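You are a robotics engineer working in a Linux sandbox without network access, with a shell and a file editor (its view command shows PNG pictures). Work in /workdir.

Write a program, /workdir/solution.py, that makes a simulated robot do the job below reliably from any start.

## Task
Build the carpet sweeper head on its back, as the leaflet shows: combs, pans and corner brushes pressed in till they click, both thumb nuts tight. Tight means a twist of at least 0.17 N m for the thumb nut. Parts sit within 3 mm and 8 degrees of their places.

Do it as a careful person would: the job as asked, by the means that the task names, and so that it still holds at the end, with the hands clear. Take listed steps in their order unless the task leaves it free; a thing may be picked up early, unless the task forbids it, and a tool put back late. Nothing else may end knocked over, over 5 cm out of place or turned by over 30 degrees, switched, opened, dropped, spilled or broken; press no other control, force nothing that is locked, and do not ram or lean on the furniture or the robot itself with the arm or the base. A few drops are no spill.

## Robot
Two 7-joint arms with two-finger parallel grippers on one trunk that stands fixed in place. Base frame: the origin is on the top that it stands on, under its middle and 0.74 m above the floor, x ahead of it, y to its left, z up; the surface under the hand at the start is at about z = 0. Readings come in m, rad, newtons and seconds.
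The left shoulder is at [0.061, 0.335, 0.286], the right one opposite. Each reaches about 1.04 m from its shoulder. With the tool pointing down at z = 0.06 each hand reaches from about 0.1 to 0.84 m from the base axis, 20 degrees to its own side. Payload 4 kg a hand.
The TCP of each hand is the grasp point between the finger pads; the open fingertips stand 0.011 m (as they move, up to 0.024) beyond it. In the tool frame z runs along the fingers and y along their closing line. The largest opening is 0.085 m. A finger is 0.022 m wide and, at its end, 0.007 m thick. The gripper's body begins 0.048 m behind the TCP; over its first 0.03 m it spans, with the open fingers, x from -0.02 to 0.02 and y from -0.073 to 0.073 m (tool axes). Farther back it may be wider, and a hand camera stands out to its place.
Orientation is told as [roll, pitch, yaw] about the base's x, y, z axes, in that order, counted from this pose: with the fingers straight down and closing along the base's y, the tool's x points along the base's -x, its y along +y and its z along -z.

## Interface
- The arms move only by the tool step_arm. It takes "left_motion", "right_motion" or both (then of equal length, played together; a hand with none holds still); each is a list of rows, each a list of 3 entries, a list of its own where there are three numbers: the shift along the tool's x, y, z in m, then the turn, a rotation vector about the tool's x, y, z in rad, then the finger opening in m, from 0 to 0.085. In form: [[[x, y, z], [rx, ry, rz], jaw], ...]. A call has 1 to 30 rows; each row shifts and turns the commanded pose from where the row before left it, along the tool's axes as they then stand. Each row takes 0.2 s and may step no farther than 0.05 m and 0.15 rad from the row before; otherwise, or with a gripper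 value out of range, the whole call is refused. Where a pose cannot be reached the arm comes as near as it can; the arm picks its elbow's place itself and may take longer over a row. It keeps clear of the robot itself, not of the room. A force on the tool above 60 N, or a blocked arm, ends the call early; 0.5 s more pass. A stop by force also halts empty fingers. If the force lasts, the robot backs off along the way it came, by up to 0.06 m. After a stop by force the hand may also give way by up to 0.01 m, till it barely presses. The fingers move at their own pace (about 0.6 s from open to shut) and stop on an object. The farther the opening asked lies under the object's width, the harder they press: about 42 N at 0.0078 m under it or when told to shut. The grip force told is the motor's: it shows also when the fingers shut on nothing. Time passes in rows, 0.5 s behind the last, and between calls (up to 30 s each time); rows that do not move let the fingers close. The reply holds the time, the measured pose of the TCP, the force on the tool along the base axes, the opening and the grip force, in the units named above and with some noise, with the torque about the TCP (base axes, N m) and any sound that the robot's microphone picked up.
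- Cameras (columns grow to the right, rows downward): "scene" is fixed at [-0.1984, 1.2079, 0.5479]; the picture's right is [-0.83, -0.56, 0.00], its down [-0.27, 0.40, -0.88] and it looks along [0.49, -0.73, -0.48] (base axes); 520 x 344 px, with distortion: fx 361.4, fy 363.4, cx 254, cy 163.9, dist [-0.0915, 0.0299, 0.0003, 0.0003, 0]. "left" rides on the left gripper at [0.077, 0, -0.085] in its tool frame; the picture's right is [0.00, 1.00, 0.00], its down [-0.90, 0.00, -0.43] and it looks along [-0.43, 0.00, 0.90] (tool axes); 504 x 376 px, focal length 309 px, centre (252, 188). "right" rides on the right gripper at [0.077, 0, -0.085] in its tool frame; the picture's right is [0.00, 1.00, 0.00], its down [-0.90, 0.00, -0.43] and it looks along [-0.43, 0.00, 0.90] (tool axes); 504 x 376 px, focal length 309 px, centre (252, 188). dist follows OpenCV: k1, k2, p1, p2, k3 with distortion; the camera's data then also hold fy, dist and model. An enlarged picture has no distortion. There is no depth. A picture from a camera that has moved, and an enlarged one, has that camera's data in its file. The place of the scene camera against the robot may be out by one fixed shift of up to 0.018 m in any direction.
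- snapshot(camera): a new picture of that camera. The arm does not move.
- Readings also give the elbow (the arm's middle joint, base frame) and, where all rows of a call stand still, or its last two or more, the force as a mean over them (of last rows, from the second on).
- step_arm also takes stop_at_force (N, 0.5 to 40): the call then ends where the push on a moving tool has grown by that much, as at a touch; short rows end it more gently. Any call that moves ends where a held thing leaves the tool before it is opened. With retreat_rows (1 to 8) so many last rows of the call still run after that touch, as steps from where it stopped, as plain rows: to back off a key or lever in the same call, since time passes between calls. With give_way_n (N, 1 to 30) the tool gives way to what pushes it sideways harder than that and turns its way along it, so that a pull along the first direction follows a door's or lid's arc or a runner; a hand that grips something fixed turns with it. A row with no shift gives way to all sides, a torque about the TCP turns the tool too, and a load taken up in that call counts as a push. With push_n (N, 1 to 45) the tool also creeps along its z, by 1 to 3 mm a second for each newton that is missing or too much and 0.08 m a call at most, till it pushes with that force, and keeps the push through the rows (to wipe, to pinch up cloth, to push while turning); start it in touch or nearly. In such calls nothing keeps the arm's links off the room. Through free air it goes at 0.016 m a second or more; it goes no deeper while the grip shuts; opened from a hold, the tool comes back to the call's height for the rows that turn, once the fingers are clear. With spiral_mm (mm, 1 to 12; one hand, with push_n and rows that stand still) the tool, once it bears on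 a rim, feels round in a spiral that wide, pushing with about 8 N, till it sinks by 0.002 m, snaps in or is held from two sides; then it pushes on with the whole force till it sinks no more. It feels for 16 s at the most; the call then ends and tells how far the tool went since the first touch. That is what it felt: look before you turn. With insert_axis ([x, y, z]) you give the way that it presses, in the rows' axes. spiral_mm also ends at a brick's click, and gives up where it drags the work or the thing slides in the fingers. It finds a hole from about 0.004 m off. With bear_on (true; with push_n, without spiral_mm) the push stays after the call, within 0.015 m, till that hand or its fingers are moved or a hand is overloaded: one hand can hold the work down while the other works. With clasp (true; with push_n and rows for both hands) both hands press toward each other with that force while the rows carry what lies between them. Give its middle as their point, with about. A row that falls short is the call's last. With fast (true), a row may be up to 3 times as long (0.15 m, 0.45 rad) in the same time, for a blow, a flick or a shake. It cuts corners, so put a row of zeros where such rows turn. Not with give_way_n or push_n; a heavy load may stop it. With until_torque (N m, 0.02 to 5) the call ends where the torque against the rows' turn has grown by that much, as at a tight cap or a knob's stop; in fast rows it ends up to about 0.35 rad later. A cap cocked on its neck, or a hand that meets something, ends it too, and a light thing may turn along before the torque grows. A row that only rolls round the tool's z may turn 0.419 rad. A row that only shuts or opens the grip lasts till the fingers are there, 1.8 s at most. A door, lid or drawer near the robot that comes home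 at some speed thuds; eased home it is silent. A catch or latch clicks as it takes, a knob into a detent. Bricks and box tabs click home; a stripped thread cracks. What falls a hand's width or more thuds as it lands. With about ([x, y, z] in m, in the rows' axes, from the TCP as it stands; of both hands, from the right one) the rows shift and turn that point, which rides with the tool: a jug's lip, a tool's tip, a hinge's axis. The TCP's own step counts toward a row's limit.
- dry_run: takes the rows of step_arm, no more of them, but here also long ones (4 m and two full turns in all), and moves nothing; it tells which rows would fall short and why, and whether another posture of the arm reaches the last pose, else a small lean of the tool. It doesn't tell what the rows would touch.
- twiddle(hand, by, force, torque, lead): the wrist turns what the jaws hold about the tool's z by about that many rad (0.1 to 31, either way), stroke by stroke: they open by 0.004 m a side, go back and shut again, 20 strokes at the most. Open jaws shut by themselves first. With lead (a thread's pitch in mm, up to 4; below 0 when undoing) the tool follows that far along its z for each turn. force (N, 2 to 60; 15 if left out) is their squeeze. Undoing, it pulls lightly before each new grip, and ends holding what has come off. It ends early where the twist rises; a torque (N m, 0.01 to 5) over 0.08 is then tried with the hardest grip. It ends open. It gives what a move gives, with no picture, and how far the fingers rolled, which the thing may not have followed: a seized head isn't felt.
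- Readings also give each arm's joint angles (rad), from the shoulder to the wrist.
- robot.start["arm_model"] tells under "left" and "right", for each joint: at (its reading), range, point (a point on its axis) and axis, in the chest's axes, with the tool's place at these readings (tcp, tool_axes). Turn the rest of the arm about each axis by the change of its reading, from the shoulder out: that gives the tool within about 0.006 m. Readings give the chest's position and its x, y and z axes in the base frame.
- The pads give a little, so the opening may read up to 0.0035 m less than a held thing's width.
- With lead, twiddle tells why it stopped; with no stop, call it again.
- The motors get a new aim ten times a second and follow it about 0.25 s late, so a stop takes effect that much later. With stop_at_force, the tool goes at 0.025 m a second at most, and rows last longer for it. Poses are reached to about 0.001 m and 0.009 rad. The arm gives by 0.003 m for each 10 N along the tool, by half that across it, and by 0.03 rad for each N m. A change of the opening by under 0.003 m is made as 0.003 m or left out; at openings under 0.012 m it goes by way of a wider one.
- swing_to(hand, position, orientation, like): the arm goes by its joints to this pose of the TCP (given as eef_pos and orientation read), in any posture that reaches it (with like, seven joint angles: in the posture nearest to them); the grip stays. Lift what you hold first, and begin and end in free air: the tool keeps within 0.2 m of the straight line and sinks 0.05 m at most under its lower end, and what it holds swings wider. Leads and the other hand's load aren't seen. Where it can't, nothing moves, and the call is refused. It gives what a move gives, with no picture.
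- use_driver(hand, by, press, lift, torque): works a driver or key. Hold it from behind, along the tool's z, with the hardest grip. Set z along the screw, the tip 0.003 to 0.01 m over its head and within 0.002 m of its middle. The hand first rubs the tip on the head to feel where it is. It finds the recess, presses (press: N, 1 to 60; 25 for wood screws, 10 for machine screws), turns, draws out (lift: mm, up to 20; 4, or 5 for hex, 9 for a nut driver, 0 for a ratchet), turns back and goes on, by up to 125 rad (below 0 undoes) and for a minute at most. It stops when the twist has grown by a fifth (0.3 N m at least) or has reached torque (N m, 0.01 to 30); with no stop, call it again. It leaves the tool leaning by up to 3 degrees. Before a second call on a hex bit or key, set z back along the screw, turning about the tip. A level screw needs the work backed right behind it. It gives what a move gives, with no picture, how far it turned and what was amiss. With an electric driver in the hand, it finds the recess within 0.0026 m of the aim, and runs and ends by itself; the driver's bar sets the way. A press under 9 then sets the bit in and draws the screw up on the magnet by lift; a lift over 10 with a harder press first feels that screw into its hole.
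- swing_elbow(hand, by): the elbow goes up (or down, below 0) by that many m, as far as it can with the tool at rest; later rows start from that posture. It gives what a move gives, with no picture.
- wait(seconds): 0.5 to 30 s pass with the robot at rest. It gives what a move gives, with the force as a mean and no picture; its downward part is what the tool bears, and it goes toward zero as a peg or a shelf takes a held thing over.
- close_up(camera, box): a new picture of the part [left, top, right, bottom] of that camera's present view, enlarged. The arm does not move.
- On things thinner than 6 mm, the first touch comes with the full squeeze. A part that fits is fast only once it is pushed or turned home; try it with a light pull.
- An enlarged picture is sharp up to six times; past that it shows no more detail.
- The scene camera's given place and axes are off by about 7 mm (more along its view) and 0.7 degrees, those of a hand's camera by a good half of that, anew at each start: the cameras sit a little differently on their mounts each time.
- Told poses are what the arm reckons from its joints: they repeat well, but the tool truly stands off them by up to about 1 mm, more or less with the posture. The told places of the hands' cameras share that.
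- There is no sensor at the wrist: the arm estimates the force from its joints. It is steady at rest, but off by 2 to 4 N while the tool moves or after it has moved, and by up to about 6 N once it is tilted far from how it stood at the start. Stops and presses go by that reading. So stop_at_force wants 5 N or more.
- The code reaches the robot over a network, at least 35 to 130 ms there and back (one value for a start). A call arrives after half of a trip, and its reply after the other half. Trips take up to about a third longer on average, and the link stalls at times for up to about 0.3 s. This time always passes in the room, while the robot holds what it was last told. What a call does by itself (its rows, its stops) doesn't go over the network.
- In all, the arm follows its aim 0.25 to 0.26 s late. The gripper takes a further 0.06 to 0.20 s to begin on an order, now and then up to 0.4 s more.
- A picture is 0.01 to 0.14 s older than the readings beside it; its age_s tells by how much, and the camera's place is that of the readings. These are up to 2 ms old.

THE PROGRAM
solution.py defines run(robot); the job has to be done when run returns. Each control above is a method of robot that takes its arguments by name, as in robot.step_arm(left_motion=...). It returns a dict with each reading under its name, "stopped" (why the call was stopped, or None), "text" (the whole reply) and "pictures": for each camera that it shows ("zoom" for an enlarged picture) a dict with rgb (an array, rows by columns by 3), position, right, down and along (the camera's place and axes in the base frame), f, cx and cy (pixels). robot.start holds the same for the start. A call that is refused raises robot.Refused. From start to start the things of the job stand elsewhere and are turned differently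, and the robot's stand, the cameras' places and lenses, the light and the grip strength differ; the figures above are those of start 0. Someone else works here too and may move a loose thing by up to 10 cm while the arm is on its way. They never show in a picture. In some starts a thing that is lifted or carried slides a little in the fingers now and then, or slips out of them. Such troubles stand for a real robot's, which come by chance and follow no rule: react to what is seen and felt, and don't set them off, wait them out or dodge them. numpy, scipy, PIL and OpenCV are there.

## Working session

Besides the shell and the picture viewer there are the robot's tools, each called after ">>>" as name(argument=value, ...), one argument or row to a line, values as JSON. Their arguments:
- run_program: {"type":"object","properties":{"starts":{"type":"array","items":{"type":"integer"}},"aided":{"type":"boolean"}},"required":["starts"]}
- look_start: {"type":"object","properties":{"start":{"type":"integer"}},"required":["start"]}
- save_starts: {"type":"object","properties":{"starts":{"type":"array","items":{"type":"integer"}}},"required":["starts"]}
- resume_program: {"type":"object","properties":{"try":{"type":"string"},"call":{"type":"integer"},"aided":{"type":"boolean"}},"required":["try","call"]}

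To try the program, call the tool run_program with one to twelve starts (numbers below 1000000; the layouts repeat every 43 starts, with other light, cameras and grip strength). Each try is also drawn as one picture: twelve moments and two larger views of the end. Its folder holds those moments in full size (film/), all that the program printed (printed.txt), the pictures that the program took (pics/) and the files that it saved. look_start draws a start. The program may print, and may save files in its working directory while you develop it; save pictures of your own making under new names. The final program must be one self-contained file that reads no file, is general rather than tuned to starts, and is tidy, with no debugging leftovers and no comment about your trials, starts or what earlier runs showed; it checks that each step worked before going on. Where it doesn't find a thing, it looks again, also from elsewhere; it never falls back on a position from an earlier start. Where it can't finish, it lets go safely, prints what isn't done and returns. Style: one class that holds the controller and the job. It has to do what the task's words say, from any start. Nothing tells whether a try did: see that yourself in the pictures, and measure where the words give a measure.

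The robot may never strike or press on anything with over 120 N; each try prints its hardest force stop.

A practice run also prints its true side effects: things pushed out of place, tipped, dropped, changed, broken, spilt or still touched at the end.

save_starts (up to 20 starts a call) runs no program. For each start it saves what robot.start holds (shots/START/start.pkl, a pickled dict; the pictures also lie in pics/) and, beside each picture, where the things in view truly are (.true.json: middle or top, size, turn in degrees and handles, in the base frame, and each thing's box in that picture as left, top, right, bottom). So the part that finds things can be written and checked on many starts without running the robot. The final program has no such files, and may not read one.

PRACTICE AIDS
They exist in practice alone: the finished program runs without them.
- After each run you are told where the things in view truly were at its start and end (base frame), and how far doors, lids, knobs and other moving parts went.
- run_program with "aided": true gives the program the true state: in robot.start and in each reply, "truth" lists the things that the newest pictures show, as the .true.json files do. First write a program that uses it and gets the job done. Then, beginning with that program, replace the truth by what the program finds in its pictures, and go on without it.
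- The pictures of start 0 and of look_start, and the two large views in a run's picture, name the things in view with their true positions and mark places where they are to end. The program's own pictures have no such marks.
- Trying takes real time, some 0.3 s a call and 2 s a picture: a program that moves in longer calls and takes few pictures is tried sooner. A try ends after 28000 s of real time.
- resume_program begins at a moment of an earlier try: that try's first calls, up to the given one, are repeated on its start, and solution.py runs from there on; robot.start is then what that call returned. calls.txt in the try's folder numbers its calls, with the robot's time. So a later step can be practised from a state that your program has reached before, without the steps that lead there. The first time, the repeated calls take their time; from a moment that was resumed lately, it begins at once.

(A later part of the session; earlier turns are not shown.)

```bash
cd /workdir; wc -l src/*.py dev/*.py
```

```text
   186 src/1_geom.py
    92 src/2_models.py
   199 src/3_vision.py
   169 src/4_finding.py
   293 src/5_planning.py
   614 src/6_builder.py
    80 dev/base.py
    10 dev/brief.py
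     6 dev/build.py
    16 dev/crop.py
    10 dev/ed.py
    13 dev/hold.py
    63 dev/hook.py
    17 dev/layouts.py
    29 dev/lib.py
    14 dev/m_f.py
    15 dev/m_g.py
    21 dev/m_h.py
    37 dev/m_p.py
    18 dev/m_pan.py
    29 dev/m_q.py
    91 dev/meas.py
    13 dev/mont.py
     8 dev/multi.py
     9 dev/restore.py
     9 dev/resume.py
    14 dev/show.py
     8 dev/t_b.py
    27 dev/t_brush.py
    29 dev/t_find.py
    12 dev/t_mask.py
    15 dev/t_pan.py
    28 dev/t_plan.py
     9 dev/t_plan2.py
    18 dev/t_q.py
    19 dev/t_slide.py
    14 dev/t_x.py
    16 dev/topdown.py
    34 dev/x_data.py
    31 dev/x_nut.py
    18 dev/x_servo.py
     7 dev/x_tq.py
  2360 total
```

```bash
cd /workdir; cat src/1_geom.py src/2_models.py
```

```text
"""Build a carpet sweeper head with two arms, in the order of its leaflet.

Every thing is modelled by boxes and cylinders. It is found by its colour and measured by
fitting the model's edges to a hand camera's picture. A held part and its seat are measured
in the same picture, so that the errors of camera and arm drop out. Lengths are in metres,
those of the models in millimetres; a pose is a 4 x 4 matrix.
"""
from functools import lru_cache
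from itertools import product
from types import SimpleNamespace as Record

import cv2
import numpy as np
from numpy.linalg import inv, norm
from scipy.optimize import linear_sum_assignment
from scipy.spatial import cKDTree
from scipy.spatial.transform import Rotation

MM = 0.001
PI = np.pi
BOTH = (-1, 1)
HANDS = ("left", "right")
OTHER = {"left": "right", "right": "left"}
SIDE = {"left": 1, "right": -1}


# ---------------------------------------------------------------- poses

def pose(position=(0, 0, 0), turn=(0, 0, 0)):
    result = np.eye(4)
    result[:3, :3] = cv2.Rodrigues(np.array(turn, float))[0]
    result[:3, 3] = position
    return result


def shift(x=0.0, y=0.0, z=0.0):
    return pose((x, y, z))


def spin(x=0.0, y=0.0, z=0.0):
    return pose(turn=(x, y, z))


def apply(frame, points):
    return np.asarray(points) @ frame[:3, :3].T + frame[:3, 3]


def turn_of(frame):
    return Rotation.from_matrix(frame[:3, :3]).as_rotvec()


def wrap(angle):
    return (angle + PI) % (2 * PI) - PI


def gap(a, b):
    """Distance between two poses as seen from above."""
    return norm(a[:2, 3] - b[:2, 3])


def upright(frame):
    """The pose at that place and heading that stands flat on the table."""
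    return pose((*frame[:2, 3], 0), (0, 0, np.arctan2(frame[1, 0], frame[0, 0])))


def plumb(tool):
    """The tool's frame, turned about the closing line so that its z points as nearly down as it can."""
    return tool @ spin(y=np.arctan2(-tool[2, 0], -tool[2, 2]))


DOWN = spin(x=PI)
READING_ZERO = spin(y=PI)
NOMINAL_MOUNT = shift(0.0768, 0, -0.0846) @ spin(y=-0.445) @ spin(z=PI / 2)


# ---------------------------------------------------------------- solids

def box(x0, x1, y0, y1, z0, z1, round_about=-1):
    return [min(x0, x1), min(y0, y1), min(z0, z1), max(x0, x1), max(y0, y1), max(z0, z1), round_about]


def post(x, y, radius, z0, z1):
    return box(x - radius, x + radius, y - radius, y + radius, z0, z1, 2)


def axle(radius, x0, x1):
    return box(x0, x1, -radius, radius, -radius, radius, 0)


def solid(blocks):
    """The union of boxes and cylinders."""
    blocks = np.array(blocks, float)
    low, high, axis = blocks[:, :3] * MM, blocks[:, 3:6] * MM, blocks[:, 6].astype(int)
    return Record(middle=(low + high) / 2, half=(high - low) / 2, axis=axis, low=low.min(0), high=high.max(0),
                  radial=(axis[:, None] >= 0) & (np.arange(3) != axis[:, None]),
                  radius=norm(np.maximum(-low.min(0), high.max(0))))


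def distance(shape, points):
    """Signed distance from each point to the solid."""
    offset = np.abs(points[:, None] - shape.middle)
    beyond = offset - shape.half
    is_round = shape.axis >= 0
    if is_round.any():
        radial = shape.radial[is_round]
        rim = norm(offset[:, is_round] * radial, axis=2) - (shape.half[is_round] * radial).max(1)
        end = (beyond[:, is_round] * ~radial).sum(2)
        beyond[:, is_round] = np.stack([rim, end, np.full_like(rim, -1)], 2)
    return (norm(np.maximum(beyond, 0), axis=2) + np.minimum(beyond.max(2), 0)).min(1)


def crosses(shape, points, eye, grow=-0.05 * MM, behind=False):
    """Whether the solid lies between each point and the eye (or, with behind, anywhere on that line)."""
    half = shape.half + grow
    start = (points[:, None] - shape.middle) / half
    way = (eye - points)[:, None] / half + 1e-9
    a = (way * way * shape.radial).sum(2) + 1e-12
    b = (start * way * shape.radial).sum(2)
    square = b * b - a * ((start * start * shape.radial).sum(2) - 1)
    root = np.sqrt(np.maximum(square, 0))
    enter = np.maximum((-start / way - 1 / np.abs(way)).max(2), (-b - root) / a)
    leave = np.minimum((-start / way + 1 / np.abs(way)).min(2), (-b + root) / a)
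    return ((square > 0) & (leave > enter) & (behind | (leave > 0) & (enter < 1))).any(1)


def spaced(length, step):
    """Evenly spread values within -1..1, about a step apart on that length."""
    count = max(1, round(length / step))
    return (2 * np.arange(count) + 1) / count - 1


def modelled(blocks, step, holes=(), tinted=None, edgeless=()):
    """A solid with samples of its convex edges, and of the inside of its first (tinted) blocks."""
    shape, unit, rows = solid([*blocks, *edgeless]), np.eye(3), []
    shape.step, shape.edged = step * MM, len(blocks)
    for middle, half, axis in zip(shape.middle[:len(blocks)], shape.half, shape.axis):
        for k in range(3) if axis < 0 else [axis]:
            along, a, b = unit[k], unit[(k + 1) % 3], unit[(k + 2) % 3]
            if axis < 0:
                rows += [(middle + half * (t * along + i * a + j * b), along, a, b)
                         for t in spaced(2 * half[k], shape.step) for i in BOTH for j in BOTH]
                continue
            for angle in PI * spaced(max(2 * PI * half @ a, 10 * shape.step), shape.step):
                out = np.cos(angle) * a + np.sin(angle) * b
                rows += [(middle + half * (out + i * along), np.cross(along, out), out, along) for i in BOTH]
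    points, tangents, a, b = np.array(rows).transpose(1, 0, 2)
    filled = sum(distance(shape, points + 0.15 * MM * (i * a + j * b)) < 0 for i in BOTH for j in BOTH)
    shape.points, shape.tangents = points[filled == 1], tangents[filled == 1]
    for radius, z in holes:
        angle = PI * spaced(24, 1)
        out = np.c_[np.cos(angle), np.sin(angle), 0 * angle]
        shape.points = np.r_[shape.points, (radius * out + [0, 0, z]) * MM]
        shape.tangents = np.r_[shape.tangents, np.cross([0, 0, 1], out)]
    cloud = np.random.default_rng(0).uniform(shape.low, shape.high, (3000, 3))
    shape.filling = cloud[distance(solid([*blocks[:tinted], *edgeless]), cloud) < -0.6 * MM][:80]
    return shape


def edges_seen(shape, eye):
    """Points and tangents of the edges and cylinder flanks that show from the eye."""
    points, tangents = [shape.points], [shape.tangents]
    for middle, half, axis, radial in zip(shape.middle[:shape.edged], shape.half, shape.axis, shape.radial):
        towards, radius = (eye - middle) * radial, (half * radial).max()
        if axis < 0 or norm(towards) < 1.2 * radius:
            continue
        along, cosine = np.eye(3)[axis], radius / norm(towards)
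        line = middle + cosine ** 2 * towards + np.outer(spaced(2 * half[axis], shape.step), half * along)
        aside = cosine * np.sqrt(1 - cosine ** 2) * np.cross(along, towards)
        points += [line + aside, line - aside]
        tangents += [np.tile(along, (2 * len(line), 1))]
    points, tangents = np.vstack(points), np.vstack(tangents)
    shown = ~crosses(shape, points, eye)
    return points[shown], tangents[shown]


def skin(shape, step):
    """Points on the surface of a solid, for clearance checks."""
    found = []
    for middle, half, radial in zip(shape.middle, shape.half, shape.radial):
        grid = np.stack(np.meshgrid(*[np.linspace(-1, 1, 2 + int(2 * h / step)) for h in half]), -1).reshape(-1, 3)
        grid = grid[np.abs(grid).max(1) == 1]
        grid /= np.where(radial, np.maximum(1, norm(grid * radial, axis=1))[:, None], 1)
        found.append(middle + half * grid)
    return np.vstack(found)


# ---------------------------------------------------------------- the kit

def housing_shape():
    blocks = [box(-118, 118, -98, 98, 0, 4)]
    for s in BOTH:
        blocks += [box(-118, 118, s * 94.85, s * 98, 0, 43.9), box(s * 114.8, s * 118, -98, 98, 0, 43.9),
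                   box(-88, 88, s * 37.5, s * 39.5, 1, 8.8), box(-88, 88, s * 54.5, s * 56.5, 1, 8.8),
                   box(s * 86, s * 90.5, -96, 96, 1, 37), box(s * 109.85, s * 116, -96, 96, 1, 37),
                   post(s * 100.2, 0, 7, 1, 44), post(s * 100.2, 0, 3, 1, 59.5),
                   box(-114, 114, s * 97, s * 100.7, 17, 26.2),
                   box(s * 86, s * 90.5, -18.6, 18.6, 1, 44), box(s * 109.85, s * 116, -48.1, 48.1, 1, 44)]
        for t in BOTH:
            blocks += [box(s * 86, s * 90.5, t * 26.4, t * 48.1, 1, 44), box(s * 86, s * 90.5, t * 55.9, t * 96, 1, 44),
                       box(s * 109.85, s * 116, t * 55.9, t * 96, 1, 44), box(s * 116, s * 130, t * 69, t * 91, 0, 40),
                       post(s * 135, t * 80, 14.85, 0, 44), post(s * 135, t * 80, 2.3, 1, 53.3)]
    return modelled(blocks, 3)


def rack_shape():
    blocks = [box(-95, 95, -25, 25, 0, 4.5)]
    for x in RACK_SLOTS:
        for s in BOTH:
            blocks += [box(x + s * 10.1, x + s * 15.2, y0, y1, 1, top)
                       for y0, y1, top in ((-12, 12, 27), (-12, -4, 34), (4, 12, 34))]
    return modelled(blocks, 3, tinted=1)


def cradle_shape():
    blocks = [box(-92, 92, -54.6, 54.6, 0, 4.5)]
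    for s in BOTH:
        blocks += [box(s * 86, s * 92, y0, y1, 1, top)
                   for y0, y1, top in ((-54.6, 54.6, 25), (-54.6, -40, 32), (-32, 32, 32), (40, 54.6, 32))]
    return modelled(blocks, 3)


RACK_SLOTS = (-78, -26, 26, 78)
SHAPES = {
    "housing": housing_shape(),
    "rack": rack_shape(),
    "cradle": cradle_shape(),
    "comb": modelled([box(-84.9, 84.9, -6.95, 6.95, 0.2, 3.8), box(-70, 70, -1.5, 1.5, 1, 37.7)], 2),
    "pan": modelled([box(-83.1, 83.1, -15.05, 15.05, 0, 1), box(-3, 3, -14.95, 14.95, 1, 39.95)]
                    + [box(-83.5, 83.5, s * 15.95, s * 18.5, 31.8, 32.4) for s in BOTH]
                    + [box(s * 83.55, s * 85.5, -16, 16, 31.8, 32.4) for s in BOTH], 2.5,
                    edgeless=[block for s in BOTH for x, y, z in ((83.1, 15.05, 0.5), (84.3, 16.8, 16)) for block in (
                        box(-x, x, s * (y - 2), s * y, z, z + 16), box(s * (x - 2), s * x, -y, y, z, z + 16))]),
    "wheel": modelled([axle(23.2, -4.5, 4.5), axle(21.7, -6, 6), axle(16.5, -6.25, 6.25), axle(4.5, -9, 9),
                       axle(3, -13.2, 13.2)], 1.5, tinted=2),
    "roller": modelled([axle(20.5, -64.5, -16.4), axle(20.5, 16.4, 64.5), axle(8.6, -78.2, 78.2),
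                        axle(4.9, -85.1, 85.1), axle(3, -89.2, 89.2)], 2, tinted=2),
    "guard": modelled([box(-14.45, 14.45, -27.4, 27.4, 0.2, 7.8)]
                      + [box(s * 9.75, s * 14.45, -82.85, 82.85, 0.2, 7.8) for s in BOTH]
                      + [box(-14.45, 14.45, s * 76.7, s * 82.85, 0.2, 7.8) for s in BOTH], 2,
                      holes=((3.55, 7.9), (3.55, 0.1))),
    "nut": modelled([post(0, 0, 12.4, 0, 10.5)], 1, holes=((3.2, 10.5), (3.2, 0))),
    "brush": modelled([post(0, 0, 13.9, 0.3, 9.8)], 1, edgeless=[post(0, 0, 12.5, 1, 19)]),
}
BULKS = dict(SHAPES, brush=modelled([post(0, 0, 13.9, 0, 19)], 1),
             leaflet=solid([box(-93 + 8.7 * k, 97, -210, 210, 0, 13.3 * (k + 1)) for k in range(20)]),
             robot=solid([post(0, 0, 50, 0, 55), post(0, 0, 25, 0, 120), box(-100, 78, -28, 28, 105, 135),
                          post(-60, 0, 42, 105, 145), box(-60, 15, -18, 18, 120, 300), box(-260, -30, -18, 18, 250, 900),
                          post(60, 330, 47, 0, 340), post(60, -330, 47, 0, 340)]))
SKINS = {kind: skin(BULKS[kind], 0.005) for kind in SHAPES}


def fingertip(opening):
    """How far the fingertips stand beyond the TCP; they move on an arc."""
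    return np.sqrt(0.0575 ** 2 - (opening / 2 - 0.0057) ** 2) - 0.0332


@lru_cache(maxsize=None)
def gripper(opening_mm):
    """The hand at that opening: what hides things from its camera, and its surface in three degrees of detail."""
    y, tip = opening_mm / 2, fingertip(opening_mm * MM) / MM
    fingers, links = [], []
    for s in BOTH:
        fingers += [box(-11, 11, s * y, s * (y + 7.5), tip - 37.5, tip),
                    box(-7, 7, s * (y + 7), s * (y + 12), tip - 37.5, tip - 6)]
        links += [box(-14, 14, s * y, s * (y + 18), tip - 52, tip - 36),
                  box(-20, 20, s * y, s * (y + 32), tip - 62, tip - 43),
                  box(-20, 20, 0, s * (y / 2 + 52), -100, tip - 60)]
    body = [post(0, 0, 47, -330, -85), box(35, 104, -16, 16, -118, -76), box(-62, -35, -18, 18, -110, -66),
            box(30, 88, -46, 46, -165, -125)]
    return Record(shape=solid(fingers + links), fingers=skin(solid(fingers), 0.005),
                  links=skin(solid(links), 0.014), body=skin(solid(body), 0.03))


OPEN_PADS = modelled([block for s in BOTH for block in (
    box(-10.95, 11, s * 42.85, s * 49.55, -26.8, 7.8), box(0, 11.2, s * 44.27, s * 49.55, -25.8, 6.8),
    box(-8.5, 8.5, s * 42.85, s * 49.55, 0, 10.8))], 1.2)
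```

```bash
cd /workdir; cat src/3_vision.py
```

```text
# ---------------------------------------------------------------- pictures

def make_view(picture, tool, mount, opening):
    image = cv2.GaussianBlur(picture["rgb"].astype(np.float32), (0, 0), 0.7)
    return Record(image=image, tool=tool, camera=tool @ mount, f=picture["f"], masks={},
                  centre=np.array([picture["cx"], picture["cy"]]) - 0.5,
                  hand=(gripper(round(opening / MM)).shape, tool))


def project(view, points):
    local = (points - view.camera[:3, 3]) @ view.camera[:3, :3]
    return local[..., :2] / np.maximum(local[..., 2:], 0.01) * view.f + view.centre


def rays(view, pixels):
    flat = (pixels - view.centre) / view.f
    return np.c_[flat, np.ones(len(flat))] @ view.camera[:3, :3].T


def on_level(view, pixels, z):
    """Where the pixels' rays meet the level z."""
    way, eye = rays(view, pixels), view.camera[:3, 3]
    return eye + way * ((z - eye[2]) / np.minimum(way[:, 2:], -0.05))


def in_frame(view, pixels, border=3):
    return ((pixels > border) & (pixels < np.array(view.image.shape[1::-1]) - 1 - border)).all(-1)


def sample(image, pixels, outside=None):
    border = cv2.BORDER_REPLICATE if outside is None else cv2.BORDER_CONSTANT
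    return cv2.remap(image, np.clip(pixels, -9, 9999).astype(np.float32), None, cv2.INTER_LINEAR,
                     borderMode=border, borderValue=outside or 0)


def covered(view, points, blockers, grow=1.2 * MM):
    """Whether each point is hidden by one of the (shape, pose) pairs."""
    hidden = np.zeros(len(points), bool)
    for shape, frame in blockers:
        back = inv(frame)
        hidden |= crosses(shape, apply(back, points), apply(back, view.camera[:3, 3]), grow)
    return hidden


def colour_mask(view, colour):
    """1 where the picture has that colour, 0 where it has not, and NaN behind the fingers."""
    if not view.masks:
        image = view.image
        light = image.max(2)
        plain = (light - image.min(2) < 0.3 * light) & (light > 0.7 * np.percentile(light, 70))
        grey = np.median(image[plain], axis=0) if plain.sum() > 500 else np.full(3, 140.0)
        tint = (image / grey).astype(np.float32)
        hue, strength, value = cv2.split(cv2.cvtColor(tint, cv2.COLOR_RGB2HSV))
        vivid = strength * value > 0.05
        around = cv2.morphologyEx(cv2.blur(value, (3, 3)), cv2.MORPH_CLOSE, patch(view, 0.045))
        speckle = np.sqrt(np.abs(cv2.cornerMinEigenVal(value, 5))) > 0.028 * (cv2.blur(value, (5, 5)) + 0.05)
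        speckle = cv2.morphologyEx(np.uint8(speckle & (strength < 0.45)), cv2.MORPH_OPEN, patch(view, 0.014))
        green = (hue > 75) & (hue < 170) & (strength > 0.17) & (strength * value > 0.035)
        excess_green = np.maximum(tint[..., 1] - tint[..., [0, 2]].max(2), 0)
        rows, columns = light.shape
        grid = np.mgrid[2:rows:4, 2:columns:4][::-1].transpose(1, 2, 0)
        fingers = covered(view, view.camera[:3, 3] + rays(view, grid.reshape(-1, 2)), [view.hand])
        fingers = cv2.resize(fingers.reshape(grid.shape[:2]).astype(np.float32), (columns, rows)) > 0.2
        masks = {
            "red": vivid & ((hue < 14) | (hue > 340)) & (strength > 0.38),
            "yellow": vivid & (hue > 36) & (hue < 68) & (strength > np.clip(1.5 - value, 0.16, 0.55)),
            "wood": vivid & (hue > 15) & (hue < 43) & (strength > 0.27),
            "brown": (hue > 8) & (hue < 42) & (strength > 0.25) & (value < 0.75),
            "green": green,
            "greenness": 1.5 * excess_green / (cv2.dilate(excess_green, np.ones((25, 25))) + 0.06),
            "tufted": cv2.morphologyEx(green | speckle, cv2.MORPH_CLOSE, patch(view, 0.008)),
            "blue": vivid & (hue > 195) & (hue < 235) & (strength > 0.38),
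            "dark": (value < 0.62 * around) & (strength * value < 0.13),
            "inked": (strength > 0.3) | (value < 0.6 * around),
            "bare": (strength < 0.22) & (value > 0.7 * around),
            "grey": strength < 0.22}
        view.masks = {name: np.where(fingers, np.nan, mask).astype(np.float32) for name, mask in masks.items()}
    return view.masks[colour]


def patch(view, width):
    """A square of pixels that is about that wide on the table."""
    size = max(3, int(width * view.f / view.camera[2, 3]) | 1)
    return np.ones((size, size), np.uint8)


def search(score, spread, count=1000, rounds=4):
    """Random search around zero that narrows down on the best trials; score(trials, fineness)."""
    random = np.random.default_rng(1)
    best = np.zeros((1, len(spread)))
    for k in range(rounds):
        noise = random.normal(size=(count, len(spread))) * spread * (0.6 * 0.45 ** k if k else 1.2)
        trials = np.r_[best, best[random.integers(len(best), size=count)] + noise]
        scores = score(trials, 0.5 ** k)
        best = trials[np.argsort(-scores)[:max(3, 24 >> k)]]
    return best[0], scores.max()


def edge_model(shape, frame, view, about, blockers, outline):
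    """The model's visible edge points in the picture: pixels, normals, their change with the pose, px per m."""
    eye = apply(inv(frame), view.camera[:3, 3])
    points, tangents = edges_seen(shape, eye)
    world = apply(frame, points)
    keep = in_frame(view, project(view, world))
    keep[keep] = ~covered(view, world[keep], blockers)
    points, tangents, world = points[keep], tangents[keep], world[keep]
    across = np.cross(tangents, points - eye)
    across /= norm(across, axis=1, keepdims=True) + 1e-12
    if outline:
        ahead, back = (crosses(shape, points + s * 0.7 * MM * across, eye, behind=True) for s in (1, -1))
        world, across = world[ahead != back], (across * np.where(ahead, -1, 1)[:, None])[ahead != back]
    across = across @ frame[:3, :3].T
    normals = (across @ view.camera[:3, :3])[:, :2]
    length = norm(normals, axis=1, keepdims=True) + 1e-9
    scale = view.f / ((world - view.camera[:3, 3]) @ view.camera[:3, 2:3]) / length
    local = across @ about[:3, :3]
    slopes = np.c_[local, np.cross(apply(inv(about), world), local)] * scale
    return project(view, world), normals / length, slopes, scale[:, 0]


def edge_profiles(image, pixels, normals, offsets):
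    """Contrast across each edge point at these offsets; in a mask, the fall from inside to outside."""
    step = offsets[1] - offsets[0]
    line = np.r_[offsets[0] - step, offsets, offsets[-1] + step]
    spots = pixels[:, None] + line[:, None] * normals[:, None]
    along = (normals[:, ::-1] * [1, -1])[:, None]
    values = sum(sample(image, spots + k * along) for k in (-1.7, 0, 1.7)) / 3
    fall = values[:, :-2] - values[:, 2:]
    return norm(fall, axis=2) if image.ndim == 3 else 60 * np.maximum(np.nan_to_num(fall), 0)


def align(shape, frame, view, spread, about=None, blockers=None, mask=None):
    """Fit a model's edges to a picture, or its outline to a mask.

    spread is the doubt about the pose: three shifts and three turns in the frame about.
    Gives the fitted pose and the share of the model's edge points that lie on an edge (NaN if too few show).
    """
    about = pose(frame[:3, 3]) if about is None else about
    blockers = [view.hand] if blockers is None else blockers
    image = view.image if mask is None else cv2.GaussianBlur(mask, (3, 3), 0.8)
    spread, change, share = np.array(spread, float), np.zeros(6), 0.0

    def moved():
        return about @ pose(change[:3], change[3:]) @ inv(about) @ frame

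    for doubt in (1.0, 0.25, 0.0):
        pixels, normals, slopes, scale = edge_model(shape, moved(), view, about, blockers, mask is not None)
        if len(pixels) < 15:
            return frame, np.nan
        wander = norm(slopes * spread * doubt, axis=1)
        if np.percentile(wander, 90) > 1:
            some = slice(None, None, 1 + len(pixels) // 500)
            change += best_overlay(image, pixels[some], normals[some], slopes[some], spread, doubt, change)
        if doubt < 1:
            change, share = snap_to_edges(image, pixels, normals, slopes, scale, spread, change)
    return moved(), share


def best_overlay(image, pixels, normals, slopes, spread, doubt, change):
    """The change of pose that lays the most edge points on contrast."""
    wander = np.percentile(norm(slopes * spread * doubt, axis=1), 90)
    step = max(1.0, wander / 20)
    count = int(3 * wander / step) + 4
    contrast = edge_profiles(image, pixels, normals, step * np.arange(-count, count + 1))
    contrast = (contrast / (contrast + 25)).astype(np.float32)
    starts = np.arange(len(pixels)) * (2 * count + 1)

    def score(trials, fineness):
        width = int(0.3 * wander * fineness / step) | 1
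        table = cv2.blur(cv2.dilate(contrast, np.ones((1, width), np.uint8)), (width, 1))
        table[:, [0, -1]] = 0
        index = np.clip(trials @ slopes.T / step + count + 0.5, 0, 2 * count).astype(int)
        return table.ravel()[index + starts].mean(1) - 0.003 * (((change + trials) / spread) ** 2).sum(1)

    return search(score, spread * doubt)[0]


def snap_to_edges(image, pixels, normals, slopes, scale, spread, start):
    """Robust least squares on the nearest strong edges. In the share of hits, the rarest direction counts extra."""
    offsets, rows = np.arange(-7, 7.1, 0.5), np.arange(len(pixels))
    contrast = edge_profiles(image, pixels, normals, offsets)
    left, middle, right = contrast[:, :-2], contrast[:, 1:-1], contrast[:, 2:]
    peaks = np.sqrt(middle) * ((middle >= left) & (middle >= right) & (middle > 3))
    places = offsets[1:-1] + 0.25 * (right - left) / np.maximum(2 * middle - left - right, 1e-3)
    tolerance = np.maximum(0.7, 0.3 * MM * scale)
    change = start.copy()
    for slack in (3, 2, 1.5, 1, 1, 1):
        expected = slopes @ (change - start)
        pick = (peaks * np.exp(-((offsets[1:-1] - expected[:, None]) / (2 * slack * tolerance[:, None])) ** 2)).argmax(1)
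        strength = peaks[rows, pick] ** 2
        miss = np.where(strength > 0, places[rows, pick] - expected, 0)
        weight = strength / (strength + 10) / (1 + (miss / (slack * tolerance)) ** 2) / tolerance ** 2
        weight *= min(1, 150 / len(pixels))
        change += np.linalg.solve((slopes.T * weight) @ slopes + np.diag(spread ** -2),
                                  slopes.T @ (weight * miss) - change / spread ** 2)
    rare = (normals @ np.linalg.eigh(normals.T @ normals)[1][:, 0]) ** 4 + 1e-9
    return change, np.average((strength > 5) & (np.abs(miss) < 1.5 * tolerance), weights=1 + rare / rare.mean())
```

```bash
cd /workdir; cat src/4_finding.py; 
```

```text
# ---------------------------------------------------------------- finding things

COLOURS = {"housing": "red", "rack": "wood", "cradle": "wood", "comb": "yellow", "pan": "blue", "wheel": "grey",
           "roller": "wood", "guard": "dark", "nut": "yellow", "brush": "tufted"}
TILTS = {"comb": (0, 1.728), "pan": (0, PI / 2, PI), "brush": (0, PI / 2, PI), "nut": (0, PI / 2)}
ON_TABLE = (0.004, 0.004, 0.0005, 0.003, 0.003, 0.03)


def new_thing(kind, frame, base=None, lost=False):
    """A thing on the table or on a base. It has a seat once it is built in, and remembers where it was not found."""
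    return Record(kind=kind, frame=frame, base=base, lost=lost, seat=None, mistaken=[])


def resting(kind, tilt=0.0):
    """The pose of a thing that rests on the table at the origin, tipped about its x."""
    points = apply(spin(x=tilt), SKINS[kind])
    low, high = points.min(0), points.max(0)
    return shift(0, -(low[1] + high[1]) / 2, -low[2]) @ spin(x=tilt)


def levelled(kind, frame):
    """The resting pose nearest to that pose."""
    rest = max((resting(kind, s * tilt) for tilt in TILTS.get(kind, [0]) for s in BOTH), key=lambda rest: rest[2, :3] @ frame[2, :3])
    return upright(frame @ inv(rest)) @ rest


def contents(kind, frame):
    """Kind and pose of the parts that a full holder bears."""
    if kind == "rack":
        return [("wheel", frame @ shift(x * MM, 0, 0.030)) for x in RACK_SLOTS]
    return [("roller", frame @ shift(0, s * 0.036, 0.028)) for s in BOTH if kind == "cradle"]


def placed(trials, points):
    """The points, turned and shifted on the table by each trial (x, y, yaw)."""
    flat = (points[:, 0] + 1j * points[:, 1]) * np.exp(1j * trials[:, 2:]) + trials[:, :1] + 1j * trials[:, 1:2]
    return np.stack([flat.real, flat.imag, np.broadcast_to(points[:, 2], flat.shape)], -1)


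def coverage(views, colour, points):
    """For each set of points, the share of their sightings that show the colour."""
    total = count = 0
    for view in views:
        values = sample(colour_mask(view, colour), project(view, points), outside=np.nan)
        total, count = total + np.nansum(values, -1), count + np.isfinite(values).sum(-1)
    return total / np.maximum(count, 0.8 * points.shape[-2])


def best_place(views, colour, inside, outside, trials, spread):
    """Near the best of the trials, the place where the inside points show the colour and the outside ones don't."""
    def score(some):
        return coverage(views, colour, placed(some, inside)) - 0.7 * coverage(views, colour, placed(some, outside))

    start = trials[score(trials).argmax()]
    change, best = search(lambda some, _: score(start + some), np.array(spread), count=200)
    x, y, yaw = start + change
    return pose((x, y, 0), (0, 0, yaw)), best


@lru_cache(maxsize=None)
def probes(kind, tilt):
    """Points within a resting thing, and points on the table around it."""
    rest, shape = resting(kind, tilt), SHAPES[kind]
    reach = shape.radius + 0.02
    ground = np.random.default_rng(0).uniform((-reach, -reach, 0), (reach, reach, 0), (4000, 3))
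    outline = apply(rest, SKINS[kind])[:, :2]
    away = cKDTree(outline).query(ground[:, :2])[0]
    return apply(rest, shape.filling), ground[(away > 0.004) & (away < 0.011)][:60]


def shown_share(view, kind, frame):
    points = apply(frame, SHAPES[kind].filling)
    return np.isfinite(sample(colour_mask(view, COLOURS[kind]), project(view, points)[None], outside=np.nan)).mean()


def sightings(kind, views, tilts, others, near=None, within=0.0):
    """Things of a kind that rest on the table beside the others, the likeliest first.

    With near, only those within that distance of this pose.
    """
    shape, colour, random, found = SHAPES[kind], COLOURS[kind], np.random.default_rng(2), []
    size = np.sort(shape.high - shape.low)
    for view in views:
        mask = cv2.morphologyEx(np.uint8(colour_mask(view, colour) == 1), cv2.MORPH_CLOSE,
                                patch(view, 0.018 if kind == "rack" else 0.004))
        count, labels, stats, _ = cv2.connectedComponentsWithStats(mask)
        areas = stats[:, cv2.CC_STAT_AREA] * (view.camera[2, 3] / view.f) ** 2 / (size[1] * size[2])
        for label in np.flatnonzero((areas > 0.08) & (areas < 12) & (np.arange(count) > 0)):
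            pixels = random.permutation(np.argwhere(labels == label)[:, ::-1])[:500]
            spots = on_level(view, pixels, size[0] / 2)
            spots = spots[~covered(view, spots, bulks(others), grow=0.002)]
            if near is not None:
                spots = spots[norm(spots[:, :2] - near[:2, 3], axis=1) < within + shape.radius]
            for _ in range(3):
                spots = spots[~covered(view, spots, bulks(found), grow=0.006)]
                if areas[label] * len(spots) < (0.2 if areas[label] > 0.5 else 0.06) * len(pixels):
                    break
                thing = max((fit for tilt in tilts for fit in fit_blob(kind, views, tilt, spots, random)),
                            key=lambda fit: fit.quality, default=None)
                if thing is None or thing.quality < 0.3:
                    break
                found.append(thing)
    found = [thing for thing in found if near is None or gap(thing.frame, near) < within]
    found = [thing for thing in found if not any(overlap(thing, other, -0.002) for other in others)]
    found.sort(key=lambda thing: -thing.quality)
    return [a for k, a in enumerate(found) if not any(overlap(a, b) for b in found[:k])]


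def overlap(a, b, grow=0.004):
    points = apply(inv(b.frame) @ a.frame, SHAPES[a.kind].filling)
    return np.mean(distance(BULKS[b.kind], points) < grow) > 0.15


def bulks(things):
    return [(BULKS[thing.kind], thing.frame) for thing in things]


def fit_blob(kind, views, tilt, spots, random):
    """Lay a resting thing over the spots of a coloured blob; a tipped one both ways round."""
    shape, colour = SHAPES[kind], COLOURS[kind]
    shares = [in_frame(view, project(view, spots)).mean() for view in views]
    views = [views[k] for k in np.argsort(shares)[::-1][:3] if shares[k] > 0]
    trials = np.c_[spots[random.integers(len(spots), size=700), :2], random.uniform(-PI, PI, 700)]
    place, score = best_place(views, colour, *probes(kind, tilt), trials, (0.15 * shape.radius,) * 2 + (0.12,))
    for turn in [0, PI] if 0 < tilt < PI else [0]:
        if score > 0.4:
            frame = place @ spin(z=turn) @ resting(kind, tilt)
            view = max(views, key=lambda view: shown_share(view, kind, frame))
            blockers = [view.hand] + [(SHAPES[part], at) for part, at in contents(kind, frame)]
            frame, quality = measure(kind, frame, view, 2.5, blockers)
            yield Record(kind=kind, frame=frame, quality=np.nan_to_num(quality) * likeness(kind, frame, views))


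def measure(kind, frame, view, doubt, blockers):
    """Fit a resting thing, first to its colour's outline and then to its edges; gives pose and share of edges."""
    spread = np.multiply(ON_TABLE, (doubt, doubt, 1, 1, 1, doubt))
    frame, outline = align(BULKS[kind], frame, view, spread, blockers=blockers, mask=colour_mask(view, COLOURS[kind]))
    frame, edges = fit_edges(kind, frame, view, np.multiply(ON_TABLE, 0.5), blockers)
    return frame, edges if np.isnan(outline) else (outline + edges) / 2


def fit_edges(kind, frame, view, spread, blockers, about=None):
    """Fit a thing to its edges; a brush, whose bristles mislead, to the outline of its green body."""
    mask = colour_mask(view, "greenness") if kind == "brush" else None
    return align(SHAPES[kind], frame, view, spread, about, blockers, mask)


def likeness(kind, frame, views):
    """How well the colours within a thing's outline bear it out, from 0 to 1."""
    filling = apply(frame, SHAPES[kind].filling)[None]
    share = coverage(views, COLOURS[kind], filling)[0]
    if kind == "brush":
        share *= min(1, 0.6 + 4 * max(coverage([view], "green", filling)[0] for view in views))
    return share


def find_leaflet(views, housing):
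    """The leaflet stands behind the housing; its nine red drawings give its place."""
    def face(across, up):
        return np.array([(-0.097 + 0.55 * u, a, 0.835 * u) for a in across for u in up])

    drawings = face([y + d for y in (-0.135, 0, 0.135) for d in (-0.025, 0, 0.025)],
                    [u + d for u in (0.047, 0.122, 0.214) for d in (-0.008, 0.008)])
    margins = np.r_[face((-0.205, -0.069, 0.069, 0.205), np.linspace(0.01, 0.26, 8)),
                    face(np.linspace(-0.2, 0.2, 9), (0.003, 0.085, 0.17, 0.27))]
    trials = np.random.default_rng(3).uniform(-1, 1, (3000, 3)) * (0.15, 0.15, 0.5) + (*housing[:2, 3], 0) + (0.31, 0, 0)
    return best_place(views, "inked", drawings, margins, trials, (0.02, 0.02, 0.08))[0]
```

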